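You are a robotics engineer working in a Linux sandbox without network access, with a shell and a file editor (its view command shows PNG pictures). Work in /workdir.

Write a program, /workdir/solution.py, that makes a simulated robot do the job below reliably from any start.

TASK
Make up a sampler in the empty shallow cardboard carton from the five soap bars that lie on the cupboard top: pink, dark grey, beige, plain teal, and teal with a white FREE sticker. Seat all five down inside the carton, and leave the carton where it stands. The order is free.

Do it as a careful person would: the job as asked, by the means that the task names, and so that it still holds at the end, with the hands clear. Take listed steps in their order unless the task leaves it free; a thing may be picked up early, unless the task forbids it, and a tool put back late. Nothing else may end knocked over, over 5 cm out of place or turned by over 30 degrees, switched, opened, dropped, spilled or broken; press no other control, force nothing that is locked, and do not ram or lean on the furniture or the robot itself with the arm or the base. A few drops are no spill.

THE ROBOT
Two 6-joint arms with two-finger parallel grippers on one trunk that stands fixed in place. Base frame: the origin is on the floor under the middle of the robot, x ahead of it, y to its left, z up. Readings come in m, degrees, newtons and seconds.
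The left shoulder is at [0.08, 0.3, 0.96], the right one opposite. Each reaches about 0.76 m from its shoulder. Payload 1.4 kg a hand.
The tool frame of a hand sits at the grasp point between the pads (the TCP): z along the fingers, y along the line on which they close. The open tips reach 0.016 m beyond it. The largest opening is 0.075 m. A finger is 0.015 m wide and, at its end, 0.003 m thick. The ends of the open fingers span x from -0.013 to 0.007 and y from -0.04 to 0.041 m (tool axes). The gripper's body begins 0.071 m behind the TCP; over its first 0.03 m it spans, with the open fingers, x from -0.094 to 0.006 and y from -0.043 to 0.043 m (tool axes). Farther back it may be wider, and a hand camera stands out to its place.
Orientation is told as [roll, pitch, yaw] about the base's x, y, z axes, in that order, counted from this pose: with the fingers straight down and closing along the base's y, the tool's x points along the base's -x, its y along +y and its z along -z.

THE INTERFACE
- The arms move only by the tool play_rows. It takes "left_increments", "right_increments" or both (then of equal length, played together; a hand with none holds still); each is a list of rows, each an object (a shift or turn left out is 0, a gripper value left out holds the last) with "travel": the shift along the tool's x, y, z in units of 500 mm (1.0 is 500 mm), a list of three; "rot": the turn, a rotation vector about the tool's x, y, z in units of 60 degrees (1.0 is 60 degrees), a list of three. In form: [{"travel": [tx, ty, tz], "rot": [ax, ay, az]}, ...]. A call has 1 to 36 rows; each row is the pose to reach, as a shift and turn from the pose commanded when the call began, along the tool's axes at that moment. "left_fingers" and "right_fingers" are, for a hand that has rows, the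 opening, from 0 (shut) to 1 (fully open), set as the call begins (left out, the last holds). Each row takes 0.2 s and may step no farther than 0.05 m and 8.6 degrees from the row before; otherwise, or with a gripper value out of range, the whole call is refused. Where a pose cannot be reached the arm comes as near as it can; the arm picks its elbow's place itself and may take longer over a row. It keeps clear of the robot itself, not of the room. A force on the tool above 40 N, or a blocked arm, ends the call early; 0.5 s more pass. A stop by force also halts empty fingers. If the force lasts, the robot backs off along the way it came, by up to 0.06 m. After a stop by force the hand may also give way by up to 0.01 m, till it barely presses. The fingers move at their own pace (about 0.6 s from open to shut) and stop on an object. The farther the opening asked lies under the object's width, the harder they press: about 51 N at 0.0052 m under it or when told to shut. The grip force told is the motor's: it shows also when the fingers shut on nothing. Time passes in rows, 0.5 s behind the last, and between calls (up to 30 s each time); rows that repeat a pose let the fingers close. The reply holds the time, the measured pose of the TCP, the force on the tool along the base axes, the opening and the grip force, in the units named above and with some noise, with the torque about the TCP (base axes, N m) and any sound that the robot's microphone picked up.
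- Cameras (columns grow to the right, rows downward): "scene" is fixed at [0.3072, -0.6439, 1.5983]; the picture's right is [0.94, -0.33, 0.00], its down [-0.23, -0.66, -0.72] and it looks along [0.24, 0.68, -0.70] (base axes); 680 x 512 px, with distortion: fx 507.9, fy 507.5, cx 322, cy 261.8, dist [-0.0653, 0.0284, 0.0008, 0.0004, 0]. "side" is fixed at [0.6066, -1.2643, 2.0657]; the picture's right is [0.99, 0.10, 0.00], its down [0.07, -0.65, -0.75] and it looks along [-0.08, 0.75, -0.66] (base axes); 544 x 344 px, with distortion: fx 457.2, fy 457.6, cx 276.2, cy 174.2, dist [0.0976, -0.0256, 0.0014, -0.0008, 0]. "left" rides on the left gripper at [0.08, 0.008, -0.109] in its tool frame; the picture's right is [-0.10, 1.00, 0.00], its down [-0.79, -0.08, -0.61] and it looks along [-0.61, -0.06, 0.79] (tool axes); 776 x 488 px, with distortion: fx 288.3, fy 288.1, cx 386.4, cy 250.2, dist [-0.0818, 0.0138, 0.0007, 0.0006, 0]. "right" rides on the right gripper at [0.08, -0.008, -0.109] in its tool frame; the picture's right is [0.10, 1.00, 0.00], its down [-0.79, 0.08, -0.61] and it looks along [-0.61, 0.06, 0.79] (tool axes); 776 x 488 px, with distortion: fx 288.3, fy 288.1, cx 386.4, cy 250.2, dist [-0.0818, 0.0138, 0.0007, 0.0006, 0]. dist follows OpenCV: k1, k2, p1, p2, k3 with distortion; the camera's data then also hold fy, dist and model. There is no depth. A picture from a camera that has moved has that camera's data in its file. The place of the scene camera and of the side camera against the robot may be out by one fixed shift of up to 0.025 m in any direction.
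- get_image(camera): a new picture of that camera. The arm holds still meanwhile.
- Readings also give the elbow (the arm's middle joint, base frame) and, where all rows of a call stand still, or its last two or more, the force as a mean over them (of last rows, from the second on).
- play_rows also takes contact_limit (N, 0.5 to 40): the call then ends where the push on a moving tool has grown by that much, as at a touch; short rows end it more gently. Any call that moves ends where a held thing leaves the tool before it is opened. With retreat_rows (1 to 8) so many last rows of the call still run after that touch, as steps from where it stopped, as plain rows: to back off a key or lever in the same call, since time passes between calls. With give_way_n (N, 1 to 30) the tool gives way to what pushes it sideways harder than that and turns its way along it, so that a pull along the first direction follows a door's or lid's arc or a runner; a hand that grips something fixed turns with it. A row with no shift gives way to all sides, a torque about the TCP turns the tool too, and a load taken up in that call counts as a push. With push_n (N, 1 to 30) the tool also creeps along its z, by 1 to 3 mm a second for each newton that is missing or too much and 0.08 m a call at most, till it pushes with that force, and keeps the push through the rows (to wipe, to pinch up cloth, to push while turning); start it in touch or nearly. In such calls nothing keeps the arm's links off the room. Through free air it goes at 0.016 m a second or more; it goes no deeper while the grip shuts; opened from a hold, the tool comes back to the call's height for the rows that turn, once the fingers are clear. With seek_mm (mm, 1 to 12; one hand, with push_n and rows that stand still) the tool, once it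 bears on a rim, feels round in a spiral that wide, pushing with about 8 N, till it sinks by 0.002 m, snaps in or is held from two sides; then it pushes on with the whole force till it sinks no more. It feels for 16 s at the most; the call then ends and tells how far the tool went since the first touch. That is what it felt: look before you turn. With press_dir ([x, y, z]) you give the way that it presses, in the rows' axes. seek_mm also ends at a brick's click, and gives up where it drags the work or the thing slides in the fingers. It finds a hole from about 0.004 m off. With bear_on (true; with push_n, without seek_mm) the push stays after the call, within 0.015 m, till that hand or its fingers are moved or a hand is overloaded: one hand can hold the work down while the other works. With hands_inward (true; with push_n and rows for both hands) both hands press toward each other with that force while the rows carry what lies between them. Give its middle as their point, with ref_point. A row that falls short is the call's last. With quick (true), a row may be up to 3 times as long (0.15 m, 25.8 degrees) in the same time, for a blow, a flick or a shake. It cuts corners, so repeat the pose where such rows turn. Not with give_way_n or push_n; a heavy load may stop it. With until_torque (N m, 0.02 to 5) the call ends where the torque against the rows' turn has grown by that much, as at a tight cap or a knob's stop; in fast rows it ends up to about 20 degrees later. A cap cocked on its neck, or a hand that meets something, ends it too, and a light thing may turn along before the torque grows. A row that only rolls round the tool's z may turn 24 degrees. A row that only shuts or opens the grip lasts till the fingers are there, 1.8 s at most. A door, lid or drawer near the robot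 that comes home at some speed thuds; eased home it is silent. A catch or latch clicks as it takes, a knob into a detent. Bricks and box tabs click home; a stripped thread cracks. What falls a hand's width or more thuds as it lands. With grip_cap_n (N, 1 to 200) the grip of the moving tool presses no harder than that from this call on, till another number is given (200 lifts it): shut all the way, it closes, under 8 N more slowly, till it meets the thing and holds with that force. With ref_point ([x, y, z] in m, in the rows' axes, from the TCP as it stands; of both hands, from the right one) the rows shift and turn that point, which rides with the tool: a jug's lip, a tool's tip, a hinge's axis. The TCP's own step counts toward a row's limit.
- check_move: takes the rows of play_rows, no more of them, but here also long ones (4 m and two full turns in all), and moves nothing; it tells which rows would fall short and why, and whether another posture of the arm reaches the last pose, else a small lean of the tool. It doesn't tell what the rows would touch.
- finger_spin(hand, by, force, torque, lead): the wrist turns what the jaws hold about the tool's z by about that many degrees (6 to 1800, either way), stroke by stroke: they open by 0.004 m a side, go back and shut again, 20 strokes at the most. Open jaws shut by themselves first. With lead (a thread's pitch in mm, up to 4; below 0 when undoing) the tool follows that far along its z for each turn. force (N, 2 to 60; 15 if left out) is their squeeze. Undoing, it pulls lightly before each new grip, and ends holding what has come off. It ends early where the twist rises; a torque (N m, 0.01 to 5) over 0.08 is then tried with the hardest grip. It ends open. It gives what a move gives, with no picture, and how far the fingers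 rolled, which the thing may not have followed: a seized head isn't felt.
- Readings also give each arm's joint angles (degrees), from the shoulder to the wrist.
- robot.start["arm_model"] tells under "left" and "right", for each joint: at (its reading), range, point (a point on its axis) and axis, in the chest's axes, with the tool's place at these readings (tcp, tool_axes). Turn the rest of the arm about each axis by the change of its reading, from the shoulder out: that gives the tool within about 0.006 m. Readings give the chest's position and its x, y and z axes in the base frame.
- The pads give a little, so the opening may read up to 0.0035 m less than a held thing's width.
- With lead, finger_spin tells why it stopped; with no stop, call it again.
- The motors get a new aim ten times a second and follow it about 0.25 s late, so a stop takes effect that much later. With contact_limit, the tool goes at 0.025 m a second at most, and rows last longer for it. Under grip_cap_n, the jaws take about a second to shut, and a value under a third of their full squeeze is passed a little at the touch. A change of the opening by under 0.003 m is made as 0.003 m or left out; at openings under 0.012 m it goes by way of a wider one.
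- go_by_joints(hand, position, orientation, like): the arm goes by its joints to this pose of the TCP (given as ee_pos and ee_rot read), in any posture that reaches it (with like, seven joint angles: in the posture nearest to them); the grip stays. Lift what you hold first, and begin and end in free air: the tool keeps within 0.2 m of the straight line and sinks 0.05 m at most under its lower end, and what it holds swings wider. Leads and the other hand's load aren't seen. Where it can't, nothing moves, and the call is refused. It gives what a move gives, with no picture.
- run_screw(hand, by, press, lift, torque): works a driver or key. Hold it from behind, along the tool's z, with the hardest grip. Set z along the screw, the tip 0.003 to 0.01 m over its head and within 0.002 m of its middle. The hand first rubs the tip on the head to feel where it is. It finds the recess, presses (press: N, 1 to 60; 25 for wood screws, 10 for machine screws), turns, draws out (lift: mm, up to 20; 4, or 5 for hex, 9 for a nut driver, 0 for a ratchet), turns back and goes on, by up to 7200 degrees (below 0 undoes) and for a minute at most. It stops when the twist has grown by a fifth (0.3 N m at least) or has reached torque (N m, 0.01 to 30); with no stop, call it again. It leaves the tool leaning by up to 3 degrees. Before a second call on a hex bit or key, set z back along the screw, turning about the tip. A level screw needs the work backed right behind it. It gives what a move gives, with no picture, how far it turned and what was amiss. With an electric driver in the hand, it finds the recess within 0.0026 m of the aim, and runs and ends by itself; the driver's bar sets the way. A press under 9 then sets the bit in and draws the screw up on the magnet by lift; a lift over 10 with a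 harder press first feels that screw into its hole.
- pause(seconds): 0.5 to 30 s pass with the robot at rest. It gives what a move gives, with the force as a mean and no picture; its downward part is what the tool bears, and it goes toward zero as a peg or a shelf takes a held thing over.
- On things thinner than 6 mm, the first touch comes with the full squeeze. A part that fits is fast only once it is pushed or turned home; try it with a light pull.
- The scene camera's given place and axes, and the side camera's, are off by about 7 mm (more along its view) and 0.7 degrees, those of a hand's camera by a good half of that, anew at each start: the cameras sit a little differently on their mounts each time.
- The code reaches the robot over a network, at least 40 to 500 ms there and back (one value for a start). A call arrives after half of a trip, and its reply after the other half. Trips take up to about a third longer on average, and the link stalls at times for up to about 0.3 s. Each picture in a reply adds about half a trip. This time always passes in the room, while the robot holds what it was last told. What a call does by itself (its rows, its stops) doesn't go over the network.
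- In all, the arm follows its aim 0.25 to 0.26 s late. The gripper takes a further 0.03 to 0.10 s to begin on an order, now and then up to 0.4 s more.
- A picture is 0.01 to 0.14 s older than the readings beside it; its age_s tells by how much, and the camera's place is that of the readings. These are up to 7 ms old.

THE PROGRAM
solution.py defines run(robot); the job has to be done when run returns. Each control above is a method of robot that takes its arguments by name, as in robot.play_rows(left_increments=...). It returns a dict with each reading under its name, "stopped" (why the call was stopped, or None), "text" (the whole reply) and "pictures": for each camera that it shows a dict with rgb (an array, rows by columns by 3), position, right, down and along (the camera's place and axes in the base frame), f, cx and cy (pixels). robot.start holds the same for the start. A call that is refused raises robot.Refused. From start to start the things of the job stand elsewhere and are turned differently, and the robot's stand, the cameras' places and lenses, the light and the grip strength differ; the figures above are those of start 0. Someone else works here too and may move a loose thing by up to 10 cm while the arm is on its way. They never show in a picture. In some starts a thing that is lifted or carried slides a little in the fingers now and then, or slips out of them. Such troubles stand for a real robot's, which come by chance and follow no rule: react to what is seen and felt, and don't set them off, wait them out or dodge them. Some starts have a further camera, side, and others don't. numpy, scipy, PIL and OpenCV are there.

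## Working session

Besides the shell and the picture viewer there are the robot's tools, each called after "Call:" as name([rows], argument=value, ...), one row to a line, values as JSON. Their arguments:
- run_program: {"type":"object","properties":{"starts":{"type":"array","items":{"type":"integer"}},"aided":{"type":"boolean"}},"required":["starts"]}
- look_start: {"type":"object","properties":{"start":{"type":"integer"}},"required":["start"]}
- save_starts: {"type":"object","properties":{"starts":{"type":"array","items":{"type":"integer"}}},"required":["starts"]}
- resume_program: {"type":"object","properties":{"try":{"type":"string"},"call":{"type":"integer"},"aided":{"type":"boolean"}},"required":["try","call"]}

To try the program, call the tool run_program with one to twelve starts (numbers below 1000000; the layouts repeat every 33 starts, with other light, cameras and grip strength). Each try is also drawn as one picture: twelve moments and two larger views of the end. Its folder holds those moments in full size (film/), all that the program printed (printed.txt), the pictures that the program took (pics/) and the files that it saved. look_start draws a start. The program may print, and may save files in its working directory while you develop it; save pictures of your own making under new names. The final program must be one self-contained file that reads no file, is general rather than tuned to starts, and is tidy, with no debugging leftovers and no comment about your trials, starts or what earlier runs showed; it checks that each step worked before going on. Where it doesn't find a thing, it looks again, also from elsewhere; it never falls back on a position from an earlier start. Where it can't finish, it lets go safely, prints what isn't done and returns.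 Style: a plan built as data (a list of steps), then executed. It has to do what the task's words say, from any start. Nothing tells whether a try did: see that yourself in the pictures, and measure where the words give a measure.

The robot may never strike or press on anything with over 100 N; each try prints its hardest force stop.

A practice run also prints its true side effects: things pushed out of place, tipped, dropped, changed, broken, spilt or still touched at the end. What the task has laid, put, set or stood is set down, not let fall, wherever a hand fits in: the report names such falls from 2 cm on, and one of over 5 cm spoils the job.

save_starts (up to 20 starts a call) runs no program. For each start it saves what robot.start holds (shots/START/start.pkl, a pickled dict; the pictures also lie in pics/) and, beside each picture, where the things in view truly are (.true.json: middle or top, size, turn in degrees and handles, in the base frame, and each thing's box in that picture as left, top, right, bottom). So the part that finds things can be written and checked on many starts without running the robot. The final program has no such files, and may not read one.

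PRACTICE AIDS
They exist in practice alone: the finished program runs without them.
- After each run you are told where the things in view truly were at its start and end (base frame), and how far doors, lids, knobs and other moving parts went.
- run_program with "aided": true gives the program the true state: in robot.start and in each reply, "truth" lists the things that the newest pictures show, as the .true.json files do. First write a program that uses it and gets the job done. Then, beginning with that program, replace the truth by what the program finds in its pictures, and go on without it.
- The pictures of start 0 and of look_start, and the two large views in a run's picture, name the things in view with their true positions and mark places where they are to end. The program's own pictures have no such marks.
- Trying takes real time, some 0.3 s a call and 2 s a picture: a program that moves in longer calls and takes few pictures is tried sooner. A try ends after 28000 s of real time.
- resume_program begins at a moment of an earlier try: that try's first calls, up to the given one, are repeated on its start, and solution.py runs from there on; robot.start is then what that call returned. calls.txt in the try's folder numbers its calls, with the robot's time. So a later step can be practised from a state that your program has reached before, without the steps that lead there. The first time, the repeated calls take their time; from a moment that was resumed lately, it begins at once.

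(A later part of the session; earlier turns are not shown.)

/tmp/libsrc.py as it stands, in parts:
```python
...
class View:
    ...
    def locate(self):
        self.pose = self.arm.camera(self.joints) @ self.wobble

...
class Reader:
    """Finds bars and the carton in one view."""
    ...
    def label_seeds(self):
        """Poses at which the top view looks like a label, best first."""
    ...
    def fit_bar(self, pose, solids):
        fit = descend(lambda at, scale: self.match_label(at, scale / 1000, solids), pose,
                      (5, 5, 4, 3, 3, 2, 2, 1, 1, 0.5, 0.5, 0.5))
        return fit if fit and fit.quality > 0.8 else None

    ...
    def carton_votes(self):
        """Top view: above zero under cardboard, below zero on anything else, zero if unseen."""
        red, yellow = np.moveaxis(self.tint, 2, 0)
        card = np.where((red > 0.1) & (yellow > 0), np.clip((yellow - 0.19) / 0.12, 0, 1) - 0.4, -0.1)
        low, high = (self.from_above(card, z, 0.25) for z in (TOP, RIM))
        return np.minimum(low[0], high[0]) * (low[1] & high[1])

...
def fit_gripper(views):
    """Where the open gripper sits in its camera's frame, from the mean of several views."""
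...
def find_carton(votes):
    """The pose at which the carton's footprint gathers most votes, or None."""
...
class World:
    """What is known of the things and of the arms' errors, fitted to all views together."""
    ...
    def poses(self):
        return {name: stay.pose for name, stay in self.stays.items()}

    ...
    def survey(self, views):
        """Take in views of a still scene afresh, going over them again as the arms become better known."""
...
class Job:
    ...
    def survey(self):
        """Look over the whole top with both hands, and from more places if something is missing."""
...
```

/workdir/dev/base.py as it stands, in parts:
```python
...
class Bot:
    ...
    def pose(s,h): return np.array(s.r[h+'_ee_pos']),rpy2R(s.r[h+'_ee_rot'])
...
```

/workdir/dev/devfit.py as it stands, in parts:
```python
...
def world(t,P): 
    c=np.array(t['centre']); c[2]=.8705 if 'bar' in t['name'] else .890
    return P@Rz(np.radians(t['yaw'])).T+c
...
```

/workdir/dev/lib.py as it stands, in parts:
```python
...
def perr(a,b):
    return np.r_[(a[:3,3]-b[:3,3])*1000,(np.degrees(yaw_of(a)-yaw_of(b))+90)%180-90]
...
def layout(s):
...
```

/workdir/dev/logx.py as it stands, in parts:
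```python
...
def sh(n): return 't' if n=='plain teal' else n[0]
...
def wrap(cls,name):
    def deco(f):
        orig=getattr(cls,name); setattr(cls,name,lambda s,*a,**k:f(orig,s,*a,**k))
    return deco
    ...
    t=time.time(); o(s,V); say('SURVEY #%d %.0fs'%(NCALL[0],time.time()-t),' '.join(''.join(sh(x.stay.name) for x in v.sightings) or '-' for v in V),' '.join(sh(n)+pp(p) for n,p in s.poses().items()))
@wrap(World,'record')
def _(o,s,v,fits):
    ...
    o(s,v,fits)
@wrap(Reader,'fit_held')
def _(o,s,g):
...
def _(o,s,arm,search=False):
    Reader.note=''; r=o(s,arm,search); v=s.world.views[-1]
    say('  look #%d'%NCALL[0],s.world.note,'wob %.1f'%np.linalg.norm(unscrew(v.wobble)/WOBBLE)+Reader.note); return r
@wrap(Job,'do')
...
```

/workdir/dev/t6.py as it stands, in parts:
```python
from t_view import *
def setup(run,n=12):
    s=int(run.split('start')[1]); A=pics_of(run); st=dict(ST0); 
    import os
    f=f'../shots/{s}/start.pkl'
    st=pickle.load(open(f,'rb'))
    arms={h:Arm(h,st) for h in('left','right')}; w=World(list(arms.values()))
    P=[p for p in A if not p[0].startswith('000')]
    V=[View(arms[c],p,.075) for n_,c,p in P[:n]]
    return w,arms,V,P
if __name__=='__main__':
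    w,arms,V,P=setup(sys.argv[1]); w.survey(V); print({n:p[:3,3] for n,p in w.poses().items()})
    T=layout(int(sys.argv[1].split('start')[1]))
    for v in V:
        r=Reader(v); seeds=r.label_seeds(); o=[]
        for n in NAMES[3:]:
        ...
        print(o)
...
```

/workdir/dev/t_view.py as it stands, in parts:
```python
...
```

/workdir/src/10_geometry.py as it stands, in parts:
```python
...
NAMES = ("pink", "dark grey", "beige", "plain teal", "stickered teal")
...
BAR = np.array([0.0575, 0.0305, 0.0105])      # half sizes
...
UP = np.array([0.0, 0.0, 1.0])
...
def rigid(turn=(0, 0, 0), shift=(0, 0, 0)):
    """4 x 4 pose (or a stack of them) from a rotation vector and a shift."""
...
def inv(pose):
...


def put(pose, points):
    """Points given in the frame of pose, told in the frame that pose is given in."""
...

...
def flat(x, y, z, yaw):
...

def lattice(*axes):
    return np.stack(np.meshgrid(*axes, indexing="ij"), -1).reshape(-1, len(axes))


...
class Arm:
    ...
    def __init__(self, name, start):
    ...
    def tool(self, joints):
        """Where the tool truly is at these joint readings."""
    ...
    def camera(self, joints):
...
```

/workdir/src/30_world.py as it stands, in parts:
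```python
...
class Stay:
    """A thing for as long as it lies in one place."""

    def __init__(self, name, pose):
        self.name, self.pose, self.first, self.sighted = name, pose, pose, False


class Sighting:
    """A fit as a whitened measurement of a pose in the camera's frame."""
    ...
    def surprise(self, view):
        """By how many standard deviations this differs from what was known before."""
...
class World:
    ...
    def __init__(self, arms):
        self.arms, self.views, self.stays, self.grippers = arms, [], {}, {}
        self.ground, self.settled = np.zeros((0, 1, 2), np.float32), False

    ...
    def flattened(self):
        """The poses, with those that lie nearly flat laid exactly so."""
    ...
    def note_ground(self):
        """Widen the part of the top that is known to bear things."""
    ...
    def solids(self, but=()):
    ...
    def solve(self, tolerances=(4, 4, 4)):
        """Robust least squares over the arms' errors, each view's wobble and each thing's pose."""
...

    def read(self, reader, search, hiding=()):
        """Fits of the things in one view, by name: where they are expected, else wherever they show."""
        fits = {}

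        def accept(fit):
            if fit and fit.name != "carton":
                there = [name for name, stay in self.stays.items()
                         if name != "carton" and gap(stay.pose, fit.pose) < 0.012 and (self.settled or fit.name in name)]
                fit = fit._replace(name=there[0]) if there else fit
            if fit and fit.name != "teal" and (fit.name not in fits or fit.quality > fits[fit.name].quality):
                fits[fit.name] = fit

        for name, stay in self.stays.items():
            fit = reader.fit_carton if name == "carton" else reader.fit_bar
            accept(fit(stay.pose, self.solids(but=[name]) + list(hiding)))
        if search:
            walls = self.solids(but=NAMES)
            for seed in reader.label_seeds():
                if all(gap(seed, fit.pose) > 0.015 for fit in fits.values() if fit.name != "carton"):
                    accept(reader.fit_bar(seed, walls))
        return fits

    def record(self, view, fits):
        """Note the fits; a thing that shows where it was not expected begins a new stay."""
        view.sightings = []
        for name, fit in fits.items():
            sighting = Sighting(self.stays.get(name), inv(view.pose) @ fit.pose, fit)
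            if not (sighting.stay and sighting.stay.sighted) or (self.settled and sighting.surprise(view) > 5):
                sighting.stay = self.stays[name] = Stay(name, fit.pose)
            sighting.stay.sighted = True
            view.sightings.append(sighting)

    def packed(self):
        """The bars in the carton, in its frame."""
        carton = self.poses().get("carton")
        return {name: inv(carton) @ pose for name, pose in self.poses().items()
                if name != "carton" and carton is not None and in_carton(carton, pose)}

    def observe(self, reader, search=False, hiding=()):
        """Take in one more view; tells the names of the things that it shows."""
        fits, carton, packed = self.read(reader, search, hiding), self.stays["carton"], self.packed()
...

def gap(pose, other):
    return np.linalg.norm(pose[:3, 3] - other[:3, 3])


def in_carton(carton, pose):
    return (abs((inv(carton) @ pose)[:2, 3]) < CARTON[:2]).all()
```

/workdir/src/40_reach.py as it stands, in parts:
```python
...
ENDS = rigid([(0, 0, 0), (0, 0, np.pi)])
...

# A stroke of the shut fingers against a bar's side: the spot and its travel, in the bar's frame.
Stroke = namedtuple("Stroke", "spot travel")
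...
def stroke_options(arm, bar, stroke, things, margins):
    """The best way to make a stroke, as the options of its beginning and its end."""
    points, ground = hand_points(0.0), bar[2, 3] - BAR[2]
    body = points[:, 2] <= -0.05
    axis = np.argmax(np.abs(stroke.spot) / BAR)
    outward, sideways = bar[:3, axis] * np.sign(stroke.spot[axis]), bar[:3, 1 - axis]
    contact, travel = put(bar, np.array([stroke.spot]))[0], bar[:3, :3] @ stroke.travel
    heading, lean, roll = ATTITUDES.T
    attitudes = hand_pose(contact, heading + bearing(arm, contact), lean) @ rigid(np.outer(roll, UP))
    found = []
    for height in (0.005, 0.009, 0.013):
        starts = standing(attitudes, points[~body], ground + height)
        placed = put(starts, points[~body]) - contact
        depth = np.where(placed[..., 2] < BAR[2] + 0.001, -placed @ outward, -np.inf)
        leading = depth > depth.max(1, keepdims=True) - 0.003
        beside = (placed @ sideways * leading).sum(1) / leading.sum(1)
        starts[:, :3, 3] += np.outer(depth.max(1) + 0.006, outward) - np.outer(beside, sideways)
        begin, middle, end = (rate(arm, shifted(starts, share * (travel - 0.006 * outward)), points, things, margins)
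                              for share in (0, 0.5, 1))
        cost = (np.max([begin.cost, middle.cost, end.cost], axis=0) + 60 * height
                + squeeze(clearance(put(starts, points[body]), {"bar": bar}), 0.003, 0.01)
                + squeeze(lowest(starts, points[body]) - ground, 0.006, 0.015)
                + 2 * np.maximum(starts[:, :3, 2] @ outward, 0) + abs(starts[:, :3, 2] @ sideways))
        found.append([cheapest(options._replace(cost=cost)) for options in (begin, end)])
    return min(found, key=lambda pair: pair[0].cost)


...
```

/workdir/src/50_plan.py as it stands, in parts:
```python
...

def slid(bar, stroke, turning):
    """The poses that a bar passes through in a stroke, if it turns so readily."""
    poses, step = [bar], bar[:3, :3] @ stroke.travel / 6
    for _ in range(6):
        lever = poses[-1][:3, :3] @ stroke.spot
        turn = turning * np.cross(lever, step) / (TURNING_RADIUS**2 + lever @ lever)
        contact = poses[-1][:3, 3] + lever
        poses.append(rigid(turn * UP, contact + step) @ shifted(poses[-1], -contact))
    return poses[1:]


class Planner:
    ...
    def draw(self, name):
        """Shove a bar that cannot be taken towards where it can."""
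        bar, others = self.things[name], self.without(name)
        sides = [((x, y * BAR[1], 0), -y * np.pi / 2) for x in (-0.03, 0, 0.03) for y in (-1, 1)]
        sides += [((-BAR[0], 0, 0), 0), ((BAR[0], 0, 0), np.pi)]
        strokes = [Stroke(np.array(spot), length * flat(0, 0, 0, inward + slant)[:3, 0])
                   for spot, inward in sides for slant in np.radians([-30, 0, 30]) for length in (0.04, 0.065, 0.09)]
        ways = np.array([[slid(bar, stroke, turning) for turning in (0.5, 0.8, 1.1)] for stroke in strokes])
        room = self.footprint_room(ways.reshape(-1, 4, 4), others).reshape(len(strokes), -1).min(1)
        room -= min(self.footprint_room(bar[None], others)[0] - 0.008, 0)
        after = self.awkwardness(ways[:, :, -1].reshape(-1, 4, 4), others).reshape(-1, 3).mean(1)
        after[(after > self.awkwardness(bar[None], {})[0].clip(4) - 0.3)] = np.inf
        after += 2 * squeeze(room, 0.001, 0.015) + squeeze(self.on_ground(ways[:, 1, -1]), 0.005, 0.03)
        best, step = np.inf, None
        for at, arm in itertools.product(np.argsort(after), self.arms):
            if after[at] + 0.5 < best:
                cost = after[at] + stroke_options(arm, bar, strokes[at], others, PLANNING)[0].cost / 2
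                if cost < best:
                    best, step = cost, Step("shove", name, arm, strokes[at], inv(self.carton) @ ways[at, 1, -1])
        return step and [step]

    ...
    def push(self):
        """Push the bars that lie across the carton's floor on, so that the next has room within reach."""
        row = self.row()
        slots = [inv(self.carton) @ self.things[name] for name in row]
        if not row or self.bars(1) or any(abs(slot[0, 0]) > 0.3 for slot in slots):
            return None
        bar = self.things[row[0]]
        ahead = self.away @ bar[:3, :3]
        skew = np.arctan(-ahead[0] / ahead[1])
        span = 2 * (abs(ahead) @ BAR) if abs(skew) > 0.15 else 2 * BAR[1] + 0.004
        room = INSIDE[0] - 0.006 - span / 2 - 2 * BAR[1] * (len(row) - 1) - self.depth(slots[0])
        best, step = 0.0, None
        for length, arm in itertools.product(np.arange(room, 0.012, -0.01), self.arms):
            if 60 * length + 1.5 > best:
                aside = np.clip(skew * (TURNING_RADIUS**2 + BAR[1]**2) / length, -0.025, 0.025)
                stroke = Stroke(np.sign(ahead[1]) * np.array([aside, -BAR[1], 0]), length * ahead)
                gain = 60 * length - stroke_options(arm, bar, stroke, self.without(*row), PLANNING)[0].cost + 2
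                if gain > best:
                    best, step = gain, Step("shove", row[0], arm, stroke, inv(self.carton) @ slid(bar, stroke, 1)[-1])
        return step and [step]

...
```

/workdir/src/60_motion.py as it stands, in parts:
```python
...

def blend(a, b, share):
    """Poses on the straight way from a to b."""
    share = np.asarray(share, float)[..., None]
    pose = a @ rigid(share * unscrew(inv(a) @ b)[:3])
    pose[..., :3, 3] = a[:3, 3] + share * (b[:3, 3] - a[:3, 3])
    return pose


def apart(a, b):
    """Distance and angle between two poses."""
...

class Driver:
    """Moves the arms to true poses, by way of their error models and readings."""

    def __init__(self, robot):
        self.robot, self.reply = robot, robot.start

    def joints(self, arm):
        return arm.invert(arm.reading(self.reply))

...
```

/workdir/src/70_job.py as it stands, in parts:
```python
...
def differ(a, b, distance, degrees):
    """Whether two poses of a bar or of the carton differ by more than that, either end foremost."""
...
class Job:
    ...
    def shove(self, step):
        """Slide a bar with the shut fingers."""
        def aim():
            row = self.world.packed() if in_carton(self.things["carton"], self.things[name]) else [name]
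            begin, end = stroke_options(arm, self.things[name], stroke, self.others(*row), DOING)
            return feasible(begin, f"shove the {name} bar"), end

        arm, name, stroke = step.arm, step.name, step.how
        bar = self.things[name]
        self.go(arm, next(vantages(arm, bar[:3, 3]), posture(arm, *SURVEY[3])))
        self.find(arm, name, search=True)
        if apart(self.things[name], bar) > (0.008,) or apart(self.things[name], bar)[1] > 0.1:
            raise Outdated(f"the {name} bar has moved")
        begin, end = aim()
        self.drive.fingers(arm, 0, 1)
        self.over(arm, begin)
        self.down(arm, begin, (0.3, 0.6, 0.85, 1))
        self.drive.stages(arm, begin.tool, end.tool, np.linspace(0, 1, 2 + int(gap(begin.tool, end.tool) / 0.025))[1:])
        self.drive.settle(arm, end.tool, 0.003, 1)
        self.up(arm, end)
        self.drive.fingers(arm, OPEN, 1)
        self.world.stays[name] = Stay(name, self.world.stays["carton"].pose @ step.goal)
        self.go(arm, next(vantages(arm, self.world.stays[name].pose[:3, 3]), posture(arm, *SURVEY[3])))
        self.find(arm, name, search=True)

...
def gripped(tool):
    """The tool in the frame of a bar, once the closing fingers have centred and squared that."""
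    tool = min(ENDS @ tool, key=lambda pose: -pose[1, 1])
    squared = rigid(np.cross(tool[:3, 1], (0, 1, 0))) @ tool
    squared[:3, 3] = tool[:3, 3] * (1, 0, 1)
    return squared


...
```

View /workdir/view/a.png

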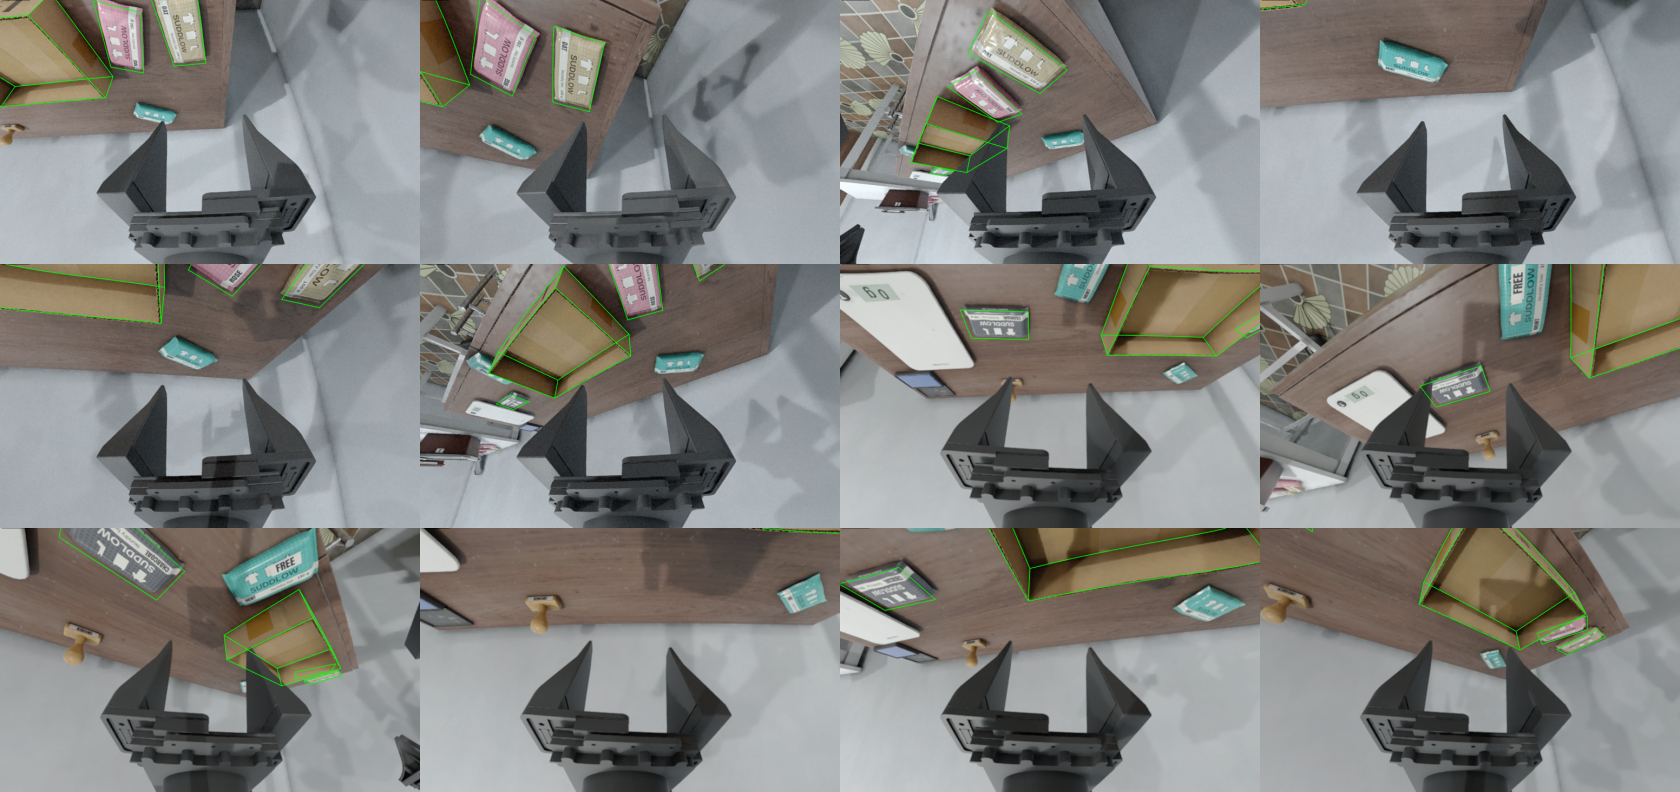

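```bash
cd /workdir/dev; cat > t11.py <<'E'
from t6 import *
w,arms,V,P=setup('008_start2')
o=World.solve
def sv(s,*a):
    print('before',[[ (x.stay.name[:7],(v.pose@x.seen)[:3,3]) for x in v.sightings if 'teal' in x.stay.name] for v in V][:12])
    o(s,*a); print({n:p[:3,3] for n,p in s.poses().items()})
World.solve=sv
w.survey(V)
E
python3 t11.py | sed 's/array//g' | cut -c1-900
```

```text
before [[('plain t', ([0.66, 0.13, 0.87]))], [('plain t', ([0.66, 0.13, 0.87]))], [('plain t', ([0.67, 0.13, 0.87])), ('sticker', ([0.69, 0.14, 0.87]))], [('plain t', ([0.67, 0.14, 0.87]))], [('plain t', ([0.67, 0.14, 0.86]))], [('plain t', ([0.68, 0.13, 0.87]))], [], [], [('sticker', ([ 0.39, -0.25,  0.86]))], [], [('plain t', ([0.66, 0.14, 0.85]))], [('plain t', ([0.66, 0.14, 0.87]))]]
{'beige': ([0.44, 0.27, 0.87]), 'pink': ([0.44, 0.17, 0.87]), 'plain teal': ([0.67, 0.14, 0.87]), 'stickered teal': ([0.68, 0.16, 0.87]), 'dark grey': ([ 0.48, -0.38,  0.87])}
before [[('plain t', ([0.67, 0.14, 0.87]))], [('plain t', ([0.67, 0.14, 0.87]))], [('plain t', ([0.67, 0.14, 0.87])), ('sticker', ([0.69, 0.16, 0.87]))], [('plain t', ([0.67, 0.14, 0.87]))], [('plain t', ([0.68, 0.14, 0.87]))], [('plain t', ([0.67, 0.14, 0.87]))], [('plain t', ([0.66, 0.13, 0.87])), ('sticker', ([0.65, 0.11, 0.87]))], [], [('sticker', ([ 0.39, -0.24,  0.87]))], [('plain t', ([0.67, 0.14, 0.87]))], [('plain t', ([0.67, 0.14, 0.87]))], [('plain t', ([0.67, 0.14, 0.87])), ('sticker', ([0.66, 0.12, 0.87]))]]
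{'beige': ([0.44, 0.27, 0.87]), 'pink': ([0.44, 0.17, 0.87]), 'plain teal': ([0.67, 0.14, 0.87]), 'stickered teal': ([0.68, 0.16, 0.87]), 'dark grey': ([ 0.48, -0.38,  0.87]), 'carton': ([ 0.45, -0.04,  0.89])}
before [[], [], [], [], [], [], [], [], [], [], [], []]
{'beige': ([0.44, 0.27, 0.87]), 'pink': ([0.44, 0.17, 0.87]), 'plain teal': ([0.67, 0.14, 0.87]), 'stickered teal': ([0.68, 0.16, 0.87]), 'dark grey': ([ 0.49, -0.38,  0.87]), 'carton': ([ 0.45, -0.04,  0.89])}
```

```bash
cd /workdir; python3 - <<'E'
p='src/30_world.py'; s=open(p).read()
a=s.index("    def read(self"); b=s.index("def gap(")
s=s[:a]+'''    def read(self, reader, search, hiding=()):
        """Fits of the things in one view: where they are expected, and with search wherever else."""
        fits = [(reader.fit_carton if name == "carton" else reader.fit_bar)(stay.pose, [*self.solids([name]), *hiding])
                for name, stay in self.stays.items()]
        fits = [fit for fit in fits if fit]
        for seed in reader.label_seeds() if search else ():
            if not any(overlap(seed, fit.pose) for fit in fits if fit.name != "carton" and fit.quality > SURE):
                fits += filter(None, [reader.fit_bar(seed, self.solids(but=NAMES))])
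        return [fit for fit in fits if fit.name == "carton" or not any(
            other.name != "carton" and other.quality > fit.quality and overlap(fit.pose, other.pose) for other in fits)]

    def packed(self):
        """The bars in the carton, in its frame."""
        carton = self.poses().get("carton")
        return {name: inv(carton) @ pose for name, pose in self.poses().items()
                if name != "carton" and carton is not None and in_carton(carton, pose)}

    def observe(self, reader, search=False, hiding=()):
        """Take in one more view and tell what it shows; a thing that has moved begins a new stay."""
        view, carton, packed = reader.view, self.stays["carton"], self.packed()
        expected, strays = {}, {}
        for fit in self.read(reader, search, hiding):
            there = [name for name, stay in self.stays.items() if alike(name, stay.pose, fit, 0.014)]
            if there:
                expected[there[0]] = fit
            elif fit.name == "carton" or fit.quality > SURE and fit.name in NAMES:
                strays[fit.name] = fit
        fits = {**strays, **expected}
        for name, fit in fits.items():
            sighting = Sighting(self.stays.get(name), inv(view.pose) @ fit.pose, fit)
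            if not (sighting.stay and sighting.stay.sighted) or sighting.surprise(view) > 5:
                sighting.stay = self.stays[name] = Stay(name, fit.pose, sighted=True)
            view.sightings.append(sighting)
        self.views.append(view)
        self.solve()
        if self.stays["carton"] is not carton:
            self.stays.update({name: Stay(name, self.stays["carton"].pose @ pose)
                               for name, pose in packed.items() if name not in fits})
        return set(fits)

    def seen_from(self, view):
        """The things as the view's arm has to take them just there, its unexplained error included."""
        error = view.arm.camera(view.joints) @ inv(view.pose)
        return {name: error @ pose for name, pose in self.flattened().items()}

    def regroup(self, seen, before):
        """Make things of pairs (view, fit): one of those that agree, named by most of them."""
        groups, self.stays = [], {}
        for view, fit in sorted(seen, key=lambda pair: -pair[1].quality):
            group = next((g for g in groups if alike(g[0][1].name, g[0][1].pose, fit, 0.035)), None)
            groups.append([(view, fit)]) if group is None else group.append((view, fit))
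        for group in sorted(groups, key=lambda g: -sum(fit.quality**12 for _, fit in g)):
            best = group[0][1]
            votes = {name: sum((fit.name == name) + 0.1 * (fit.name.split()[-1] in name) for _, fit in group)
                     + 3 * (name in before and alike(name, before[name], best, 0.014))
                     for name in (*NAMES, "carton") if name not in self.stays}
            name = max(votes, key=votes.get, default=None)
            clash = any(overlap(best.pose, pose) and abs(best.pose[2, 3] - pose[2, 3]) < 0.014
                        for other, pose in self.poses().items() if "carton" not in (name, other))
            if votes.get(name) and not clash and (len(group) > 1 or best.quality > SURE):
                self.stays[name] = Stay(name, best.pose, sighted=True)
                for view, fit in group:
                    view.sightings.append(Sighting(self.stays[name], inv(view.pose) @ fit.pose, fit))

    def survey(self, views):
        """Take in views of a still scene afresh, going over them again as the arms become better known."""
        before, packed = self.poses(), self.packed()
        self.views += [view for view in views if view not in self.views]
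        for arm in self.arms:
            fit = arm not in self.grippers and fit_gripper([view for view in views if view.arm is arm])
            if fit:
                self.grippers[arm] = Sighting(None, fit.pose, fit)
                arm.seat = inv(fit.pose @ arm.mount)
        for search in (True, True, False):
            for view in views:
                view.sightings = []
                view.locate()
            self.regroup([(view, fit) for view in views for fit in self.read(Reader(view), search)], before)
            self.solve((1000, 300, 100, 30, 10, 4, 4))
            if search and "carton" not in self.stays:
                pose = find_carton(np.mean([Reader(view).carton_votes() for view in views], axis=0))
                if pose is not None:
                    turned = (pose[:3, 0] @ before.get("carton", pose)[:3, 0]) < 0
                    self.stays["carton"] = Stay("carton", pose @ rigid(turned * np.pi * UP))
        if "carton" in self.stays:
            for name, pose in packed.items():
                self.stays.setdefault(name, Stay(name, self.stays["carton"].pose @ pose))
            self.note_ground()


def alike(name, pose, fit, within):
    """Whether a fit may be of the thing that lies at this pose."""
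    distance, angle = apart(pose, fit.pose)
    return (name == "carton") == (fit.name == "carton") and distance < within and angle < 0.5


def overlap(pose, other):
    """Whether of two bars lying so one would hide the other's label."""
    return np.linalg.norm(pose[:2, 3] - other[:2, 3]) < 0.04


'''+s[b:]
s=s.replace("""    def __init__(self, name, pose):
        self.name, self.pose, self.first, self.sighted = name, pose, pose, False
""","""    def __init__(self, name, pose, sighted=False):
        self.name, self.pose, self.first, self.sighted = name, pose, pose, sighted
""")
s=s.replace("self.ground, self.settled = np.zeros((0, 1, 2), np.float32), False","self.ground = np.zeros((0, 1, 2), np.float32)")
s=s.replace("""DOUBT =""","""SURE = 0.92                                   # quality from which one fit is believed by itself
DOUBT =""")
s=s.replace('''def gap(pose, other):
    return np.linalg.norm(pose[:3, 3] - other[:3, 3])


''','')
open(p,'w').write(s)

p='src/60_motion.py'; s=open(p).read()
a=s.index("def blend("); b=s.index("class Driver")
geo=s[a:b]; s=s[:a]+s[b:]; open(p,'w').write(s)
p='src/10_geometry.py'; s=open(p).read()
s=s.replace("def lattice(",geo+'''def gap(a, b):
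    return np.linalg.norm(a[:3, 3] - b[:3, 3])


def lattice(''')
open(p,'w').write(s)

p='src/40_reach.py'; s=open(p).read()
s=s.replace("the spot and its travel, in the bar's frame.","the spot, from the bar's middle, and its travel.")
s=s.replace('''    axis = np.argmax(np.abs(stroke.spot) / BAR)
    outward, sideways = bar[:3, axis] * np.sign(stroke.spot[axis]), bar[:3, 1 - axis]
    contact, travel = put(bar, np.array([stroke.spot]))[0], bar[:3, :3] @ stroke.travel
''','''    spot, travel = stroke.spot @ bar[:3, :3], stroke.travel
    axis = np.argmax(abs(spot) / BAR)
    outward, sideways = bar[:3, axis] * np.sign(spot[axis]), bar[:3, 1 - axis]
    contact = bar[:3, 3] + BAR[axis] * outward + spot[1 - axis] * sideways
''')
open(p,'w').write(s)

p='src/50_plan.py'; s=open(p).read()
s=s.replace('''def slid(bar, stroke, turning):''','''def slid(bar, stroke, turning=0.8):''')
s=s.replace('''    poses, step = [bar], bar[:3, :3] @ stroke.travel / 6
    for _ in range(6):
        lever = poses[-1][:3, :3] @ stroke.spot
''','''    poses, step, spot = [bar], stroke.travel / 6, stroke.spot @ bar[:3, :3]
    for _ in range(6):
        lever = poses[-1][:3, :3] @ spot
''')
s=s.replace("Stroke(np.array(spot), length * flat(0, 0, 0, inward + slant)[:3, 0])","Stroke(bar[:3, :3] @ spot, length * (bar @ flat(0, 0, 0, inward + slant))[:3, 0])")
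s=s.replace("Stroke(np.sign(ahead[1]) * np.array([aside, -BAR[1], 0]), length * ahead)","Stroke(np.sign(ahead[1]) * bar[:3, :3] @ (aside, -BAR[1], 0), length * self.away)")
s=s.replace("slid(bar, stroke, 1)[-1]","slid(bar, stroke)[-1]")
open(p,'w').write(s)

p='src/70_job.py'; s=open(p).read()
s=s.replace('''    tool = min(ENDS @ tool, key=lambda pose: -pose[1, 1])
    squared = rigid(np.cross(tool[:3, 1], (0, 1, 0))) @ tool
''','''    squared = rigid(np.cross(tool[:3, 1], (0, np.sign(tool[1, 1]), 0))) @ tool
''')
s=s.replace("if apart(self.things[name], bar) > (0.008,) or apart(self.things[name], bar)[1] > 0.1:","if differ(self.things[name], bar, 0.008, 6):")
s=s.replace('Stay(name, self.world.stays["carton"].pose @ step.goal)','Stay(name, slid(self.things[name], stroke)[-1])')
open(p,'w').write(s)

p='dev/logx.py'; s=open(p).read()
a=s.index("@wrap(World,'record')"); b=s.index("@wrap(Reader,'fit_held')")
s=s[:a]+'''@wrap(Sighting,'surprise')
def _(o,s,v):
    r=o(s,v); s.sur=r; return r
'''+s[b:]
s=s.replace("s.world.note,","' '.join(sh(x.stay.name)+('%.1f'%x.sur if hasattr(x,'sur') else '+') for x in v.sightings),")
open(p,'w').write(s)
E
cd dev; python3 build.py logx.py; cat > t11.py <<'E'
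from t6 import *
for run in sys.argv[1:]:
    w,arms,V,P=setup(run); t=time.time(); w.survey(V); T=layout(int(run.split('start')[1]))
    print('%.0fs'%(time.time()-t),[''.join(s.stay.name[0] if s.stay.name!='plain teal' else 't' for s in v.sightings) for v in V],{n[:3]:perr(p,T[n]) for n,p in w.poses().items()})
E
python3 t11.py 008_start2 | sed 's/array//g'
```

```text
17s ['tpbc', 'tpbc', 'tpbc', 't', 'tbc', 'tpdsc', 'tdsc', 'dsc', 'ds', 't', 'tdc', 'tpb'] {'pla': ([ 1.56,  8.85, -0.34,  0.2 ]), 'pin': ([  6.26, -94.56,   0.03, -22.34]), 'dar': ([6.29, 7.69, 0.21, 1.17]), 'bei': ([ -5.01, 109.15,   0.44,  23.33]), 'sti': ([ 5.1 ,  6.  ,  0.29, -0.05]), 'car': ([ 3.15,  6.7 , -0.67,  0.6 ])}
```

Call:
run_program(starts=[2,0])

```text
start 2: the program ran to its end; ended at 376 s after 207 calls; force stops 0; side effects: none; picture: runs/009_start2/film.png
truly, at the start (base frame, m): soap bar middle [0.443, 0.165, 0.87], turned 160.0 degrees; soap carton middle [0.45, -0.04, 0.891], turned -90.0 degrees; soap bar middle [0.485, -0.386, 0.87], turned -95.0 degrees; soap bar middle [0.438, 0.267, 0.87], turned 3.0 degrees; soap bar middle [0.672, 0.14, 0.87], turned 59.0 degrees; stickered soap bar middle [0.389, -0.237, 0.87], turned 166.0 degrees; right cupboard door middle [0.331, -0.474, 0.67], turned to 0.0 degrees (shut 0.0, open 108.0); left cupboard door middle [0.331, 0.074, 0.67], turned to 0.0 degrees (shut 0.0, open 108.0); kitchen scale middle [0.5, -0.56, 0.869], turned -90.0 degrees; kitchen scale tare button middle [0.414, -0.615, 0.879], slid to -0.0 (shut 0.0, open 0.002); rubber stamp middle [0.702, -0.4, 0.899], turned -90.0 degrees
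truly, at the end (base frame, m): soap bar middle [0.458, -0.04, 0.874], turned 180.0 degrees; soap carton middle [0.45, -0.04, 0.891], turned -90.0 degrees; soap bar middle [0.458, -0.123, 0.874], turned -1.0 degrees; soap bar middle [0.458, 0.043, 0.874], turned 0.0 degrees; soap bar middle [0.449, 0.024, 0.895], turned 15.0 degrees; stickered soap bar middle [0.449, -0.093, 0.895], turned 105.0 degrees; kitchen scale tare button middle [0.414, -0.615, 0.879], slid to -0.0 (shut 0.0, open 0.002); kitchen scale middle [0.5, -0.56, 0.869], turned -90.0 degrees; right cupboard door middle [0.331, -0.474, 0.67], turned to 0.0 degrees (shut 0.0, open 108.0)
truly, parts that move: right cupboard door turns from 0 (shut) to 108 (open) degrees: 0 at the start, 0 to 0 on the way, 0 at the end; left cupboard door turns from 0 (shut) to 108 (open) degrees: 0 at the start, 0 to 0 on the way, 0 at the end; kitchen scale tare button slides from 0 (shut) to 2 (open) mm: -0 at the start, -0 to -0 on the way, -0 at the end
All five bars are seated in the carton.

start 0: the program ran to its end; ended at 1091 s after 614 calls; force stops 0; side effects: none; picture: runs/009_start0/film.png
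truly, at the start (base frame, m): soap bar middle [0.476, 0.223, 0.87], turned 94.0 degrees; soap carton middle [0.67, 0.019, 0.891], turned 8.0 degrees; soap bar middle [0.494, -0.327, 0.87], turned -94.0 degrees; soap bar middle [0.586, 0.347, 0.87], turned 12.0 degrees; soap bar middle [0.726, 0.278, 0.87], turned -88.0 degrees; stickered soap bar middle [0.606, -0.298, 0.87], turned 69.0 degrees; right cupboard door middle [0.431, -0.424, 0.67], turned to 0.0 degrees (shut 0.0, open 108.0); left cupboard door middle [0.431, 0.124, 0.67], turned to 0.0 degrees (shut 0.0, open 108.0); kitchen scale tare button middle [0.514, -0.565, 0.879], slid to -0.0 (shut 0.0, open 0.002); kitchen scale middle [0.6, -0.51, 0.869], turned -90.0 degrees; rubber stamp middle [0.802, -0.35, 0.899], turned -90.0 degrees
truly, at the end (base frame, m): soap bar middle [0.753, 0.024, 0.874], turned 102.0 degrees; soap carton middle [0.671, 0.019, 0.891], turned 8.0 degrees; soap bar middle [0.616, 0.01, 0.874], turned -81.0 degrees; soap bar middle [0.692, 0.019, 0.874], turned -78.0 degrees; soap bar middle [0.726, 0.278, 0.87], turned -88.0 degrees; stickered soap bar middle [0.69, 0.006, 0.895], turned -9.0 degrees; kitchen scale tare button middle [0.514, -0.565, 0.879], slid to -0.0 (shut 0.0, open 0.002); kitchen scale middle [0.6, -0.51, 0.869], turned -90.0 degrees; right cupboard door middle [0.431, -0.424, 0.67], turned to 0.0 degrees (shut 0.0, open 108.0)
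truly, parts that move: right cupboard door turns from 0 (shut) to 108 (open) degrees: 0 at the start, 0 to 0 on the way, 0 at the end; left cupboard door turns from 0 (shut) to 108 (open) degrees: 0 at the start, 0 to 0 on the way, 0 at the end; kitchen scale tare button slides from 0 (shut) to 2 (open) mm: -0 at the start, -0 to -0 on the way, -0 at the end
Planning anew: the beige is not where it was.
Planning anew: the fingers did not close on the dark grey bar.
Planning anew: the left arm was stopped: stopped in row 6 (left hand): the held thing left the tool; the commanded pose is now the measured one.
Not seated in the carton: plain teal.
```

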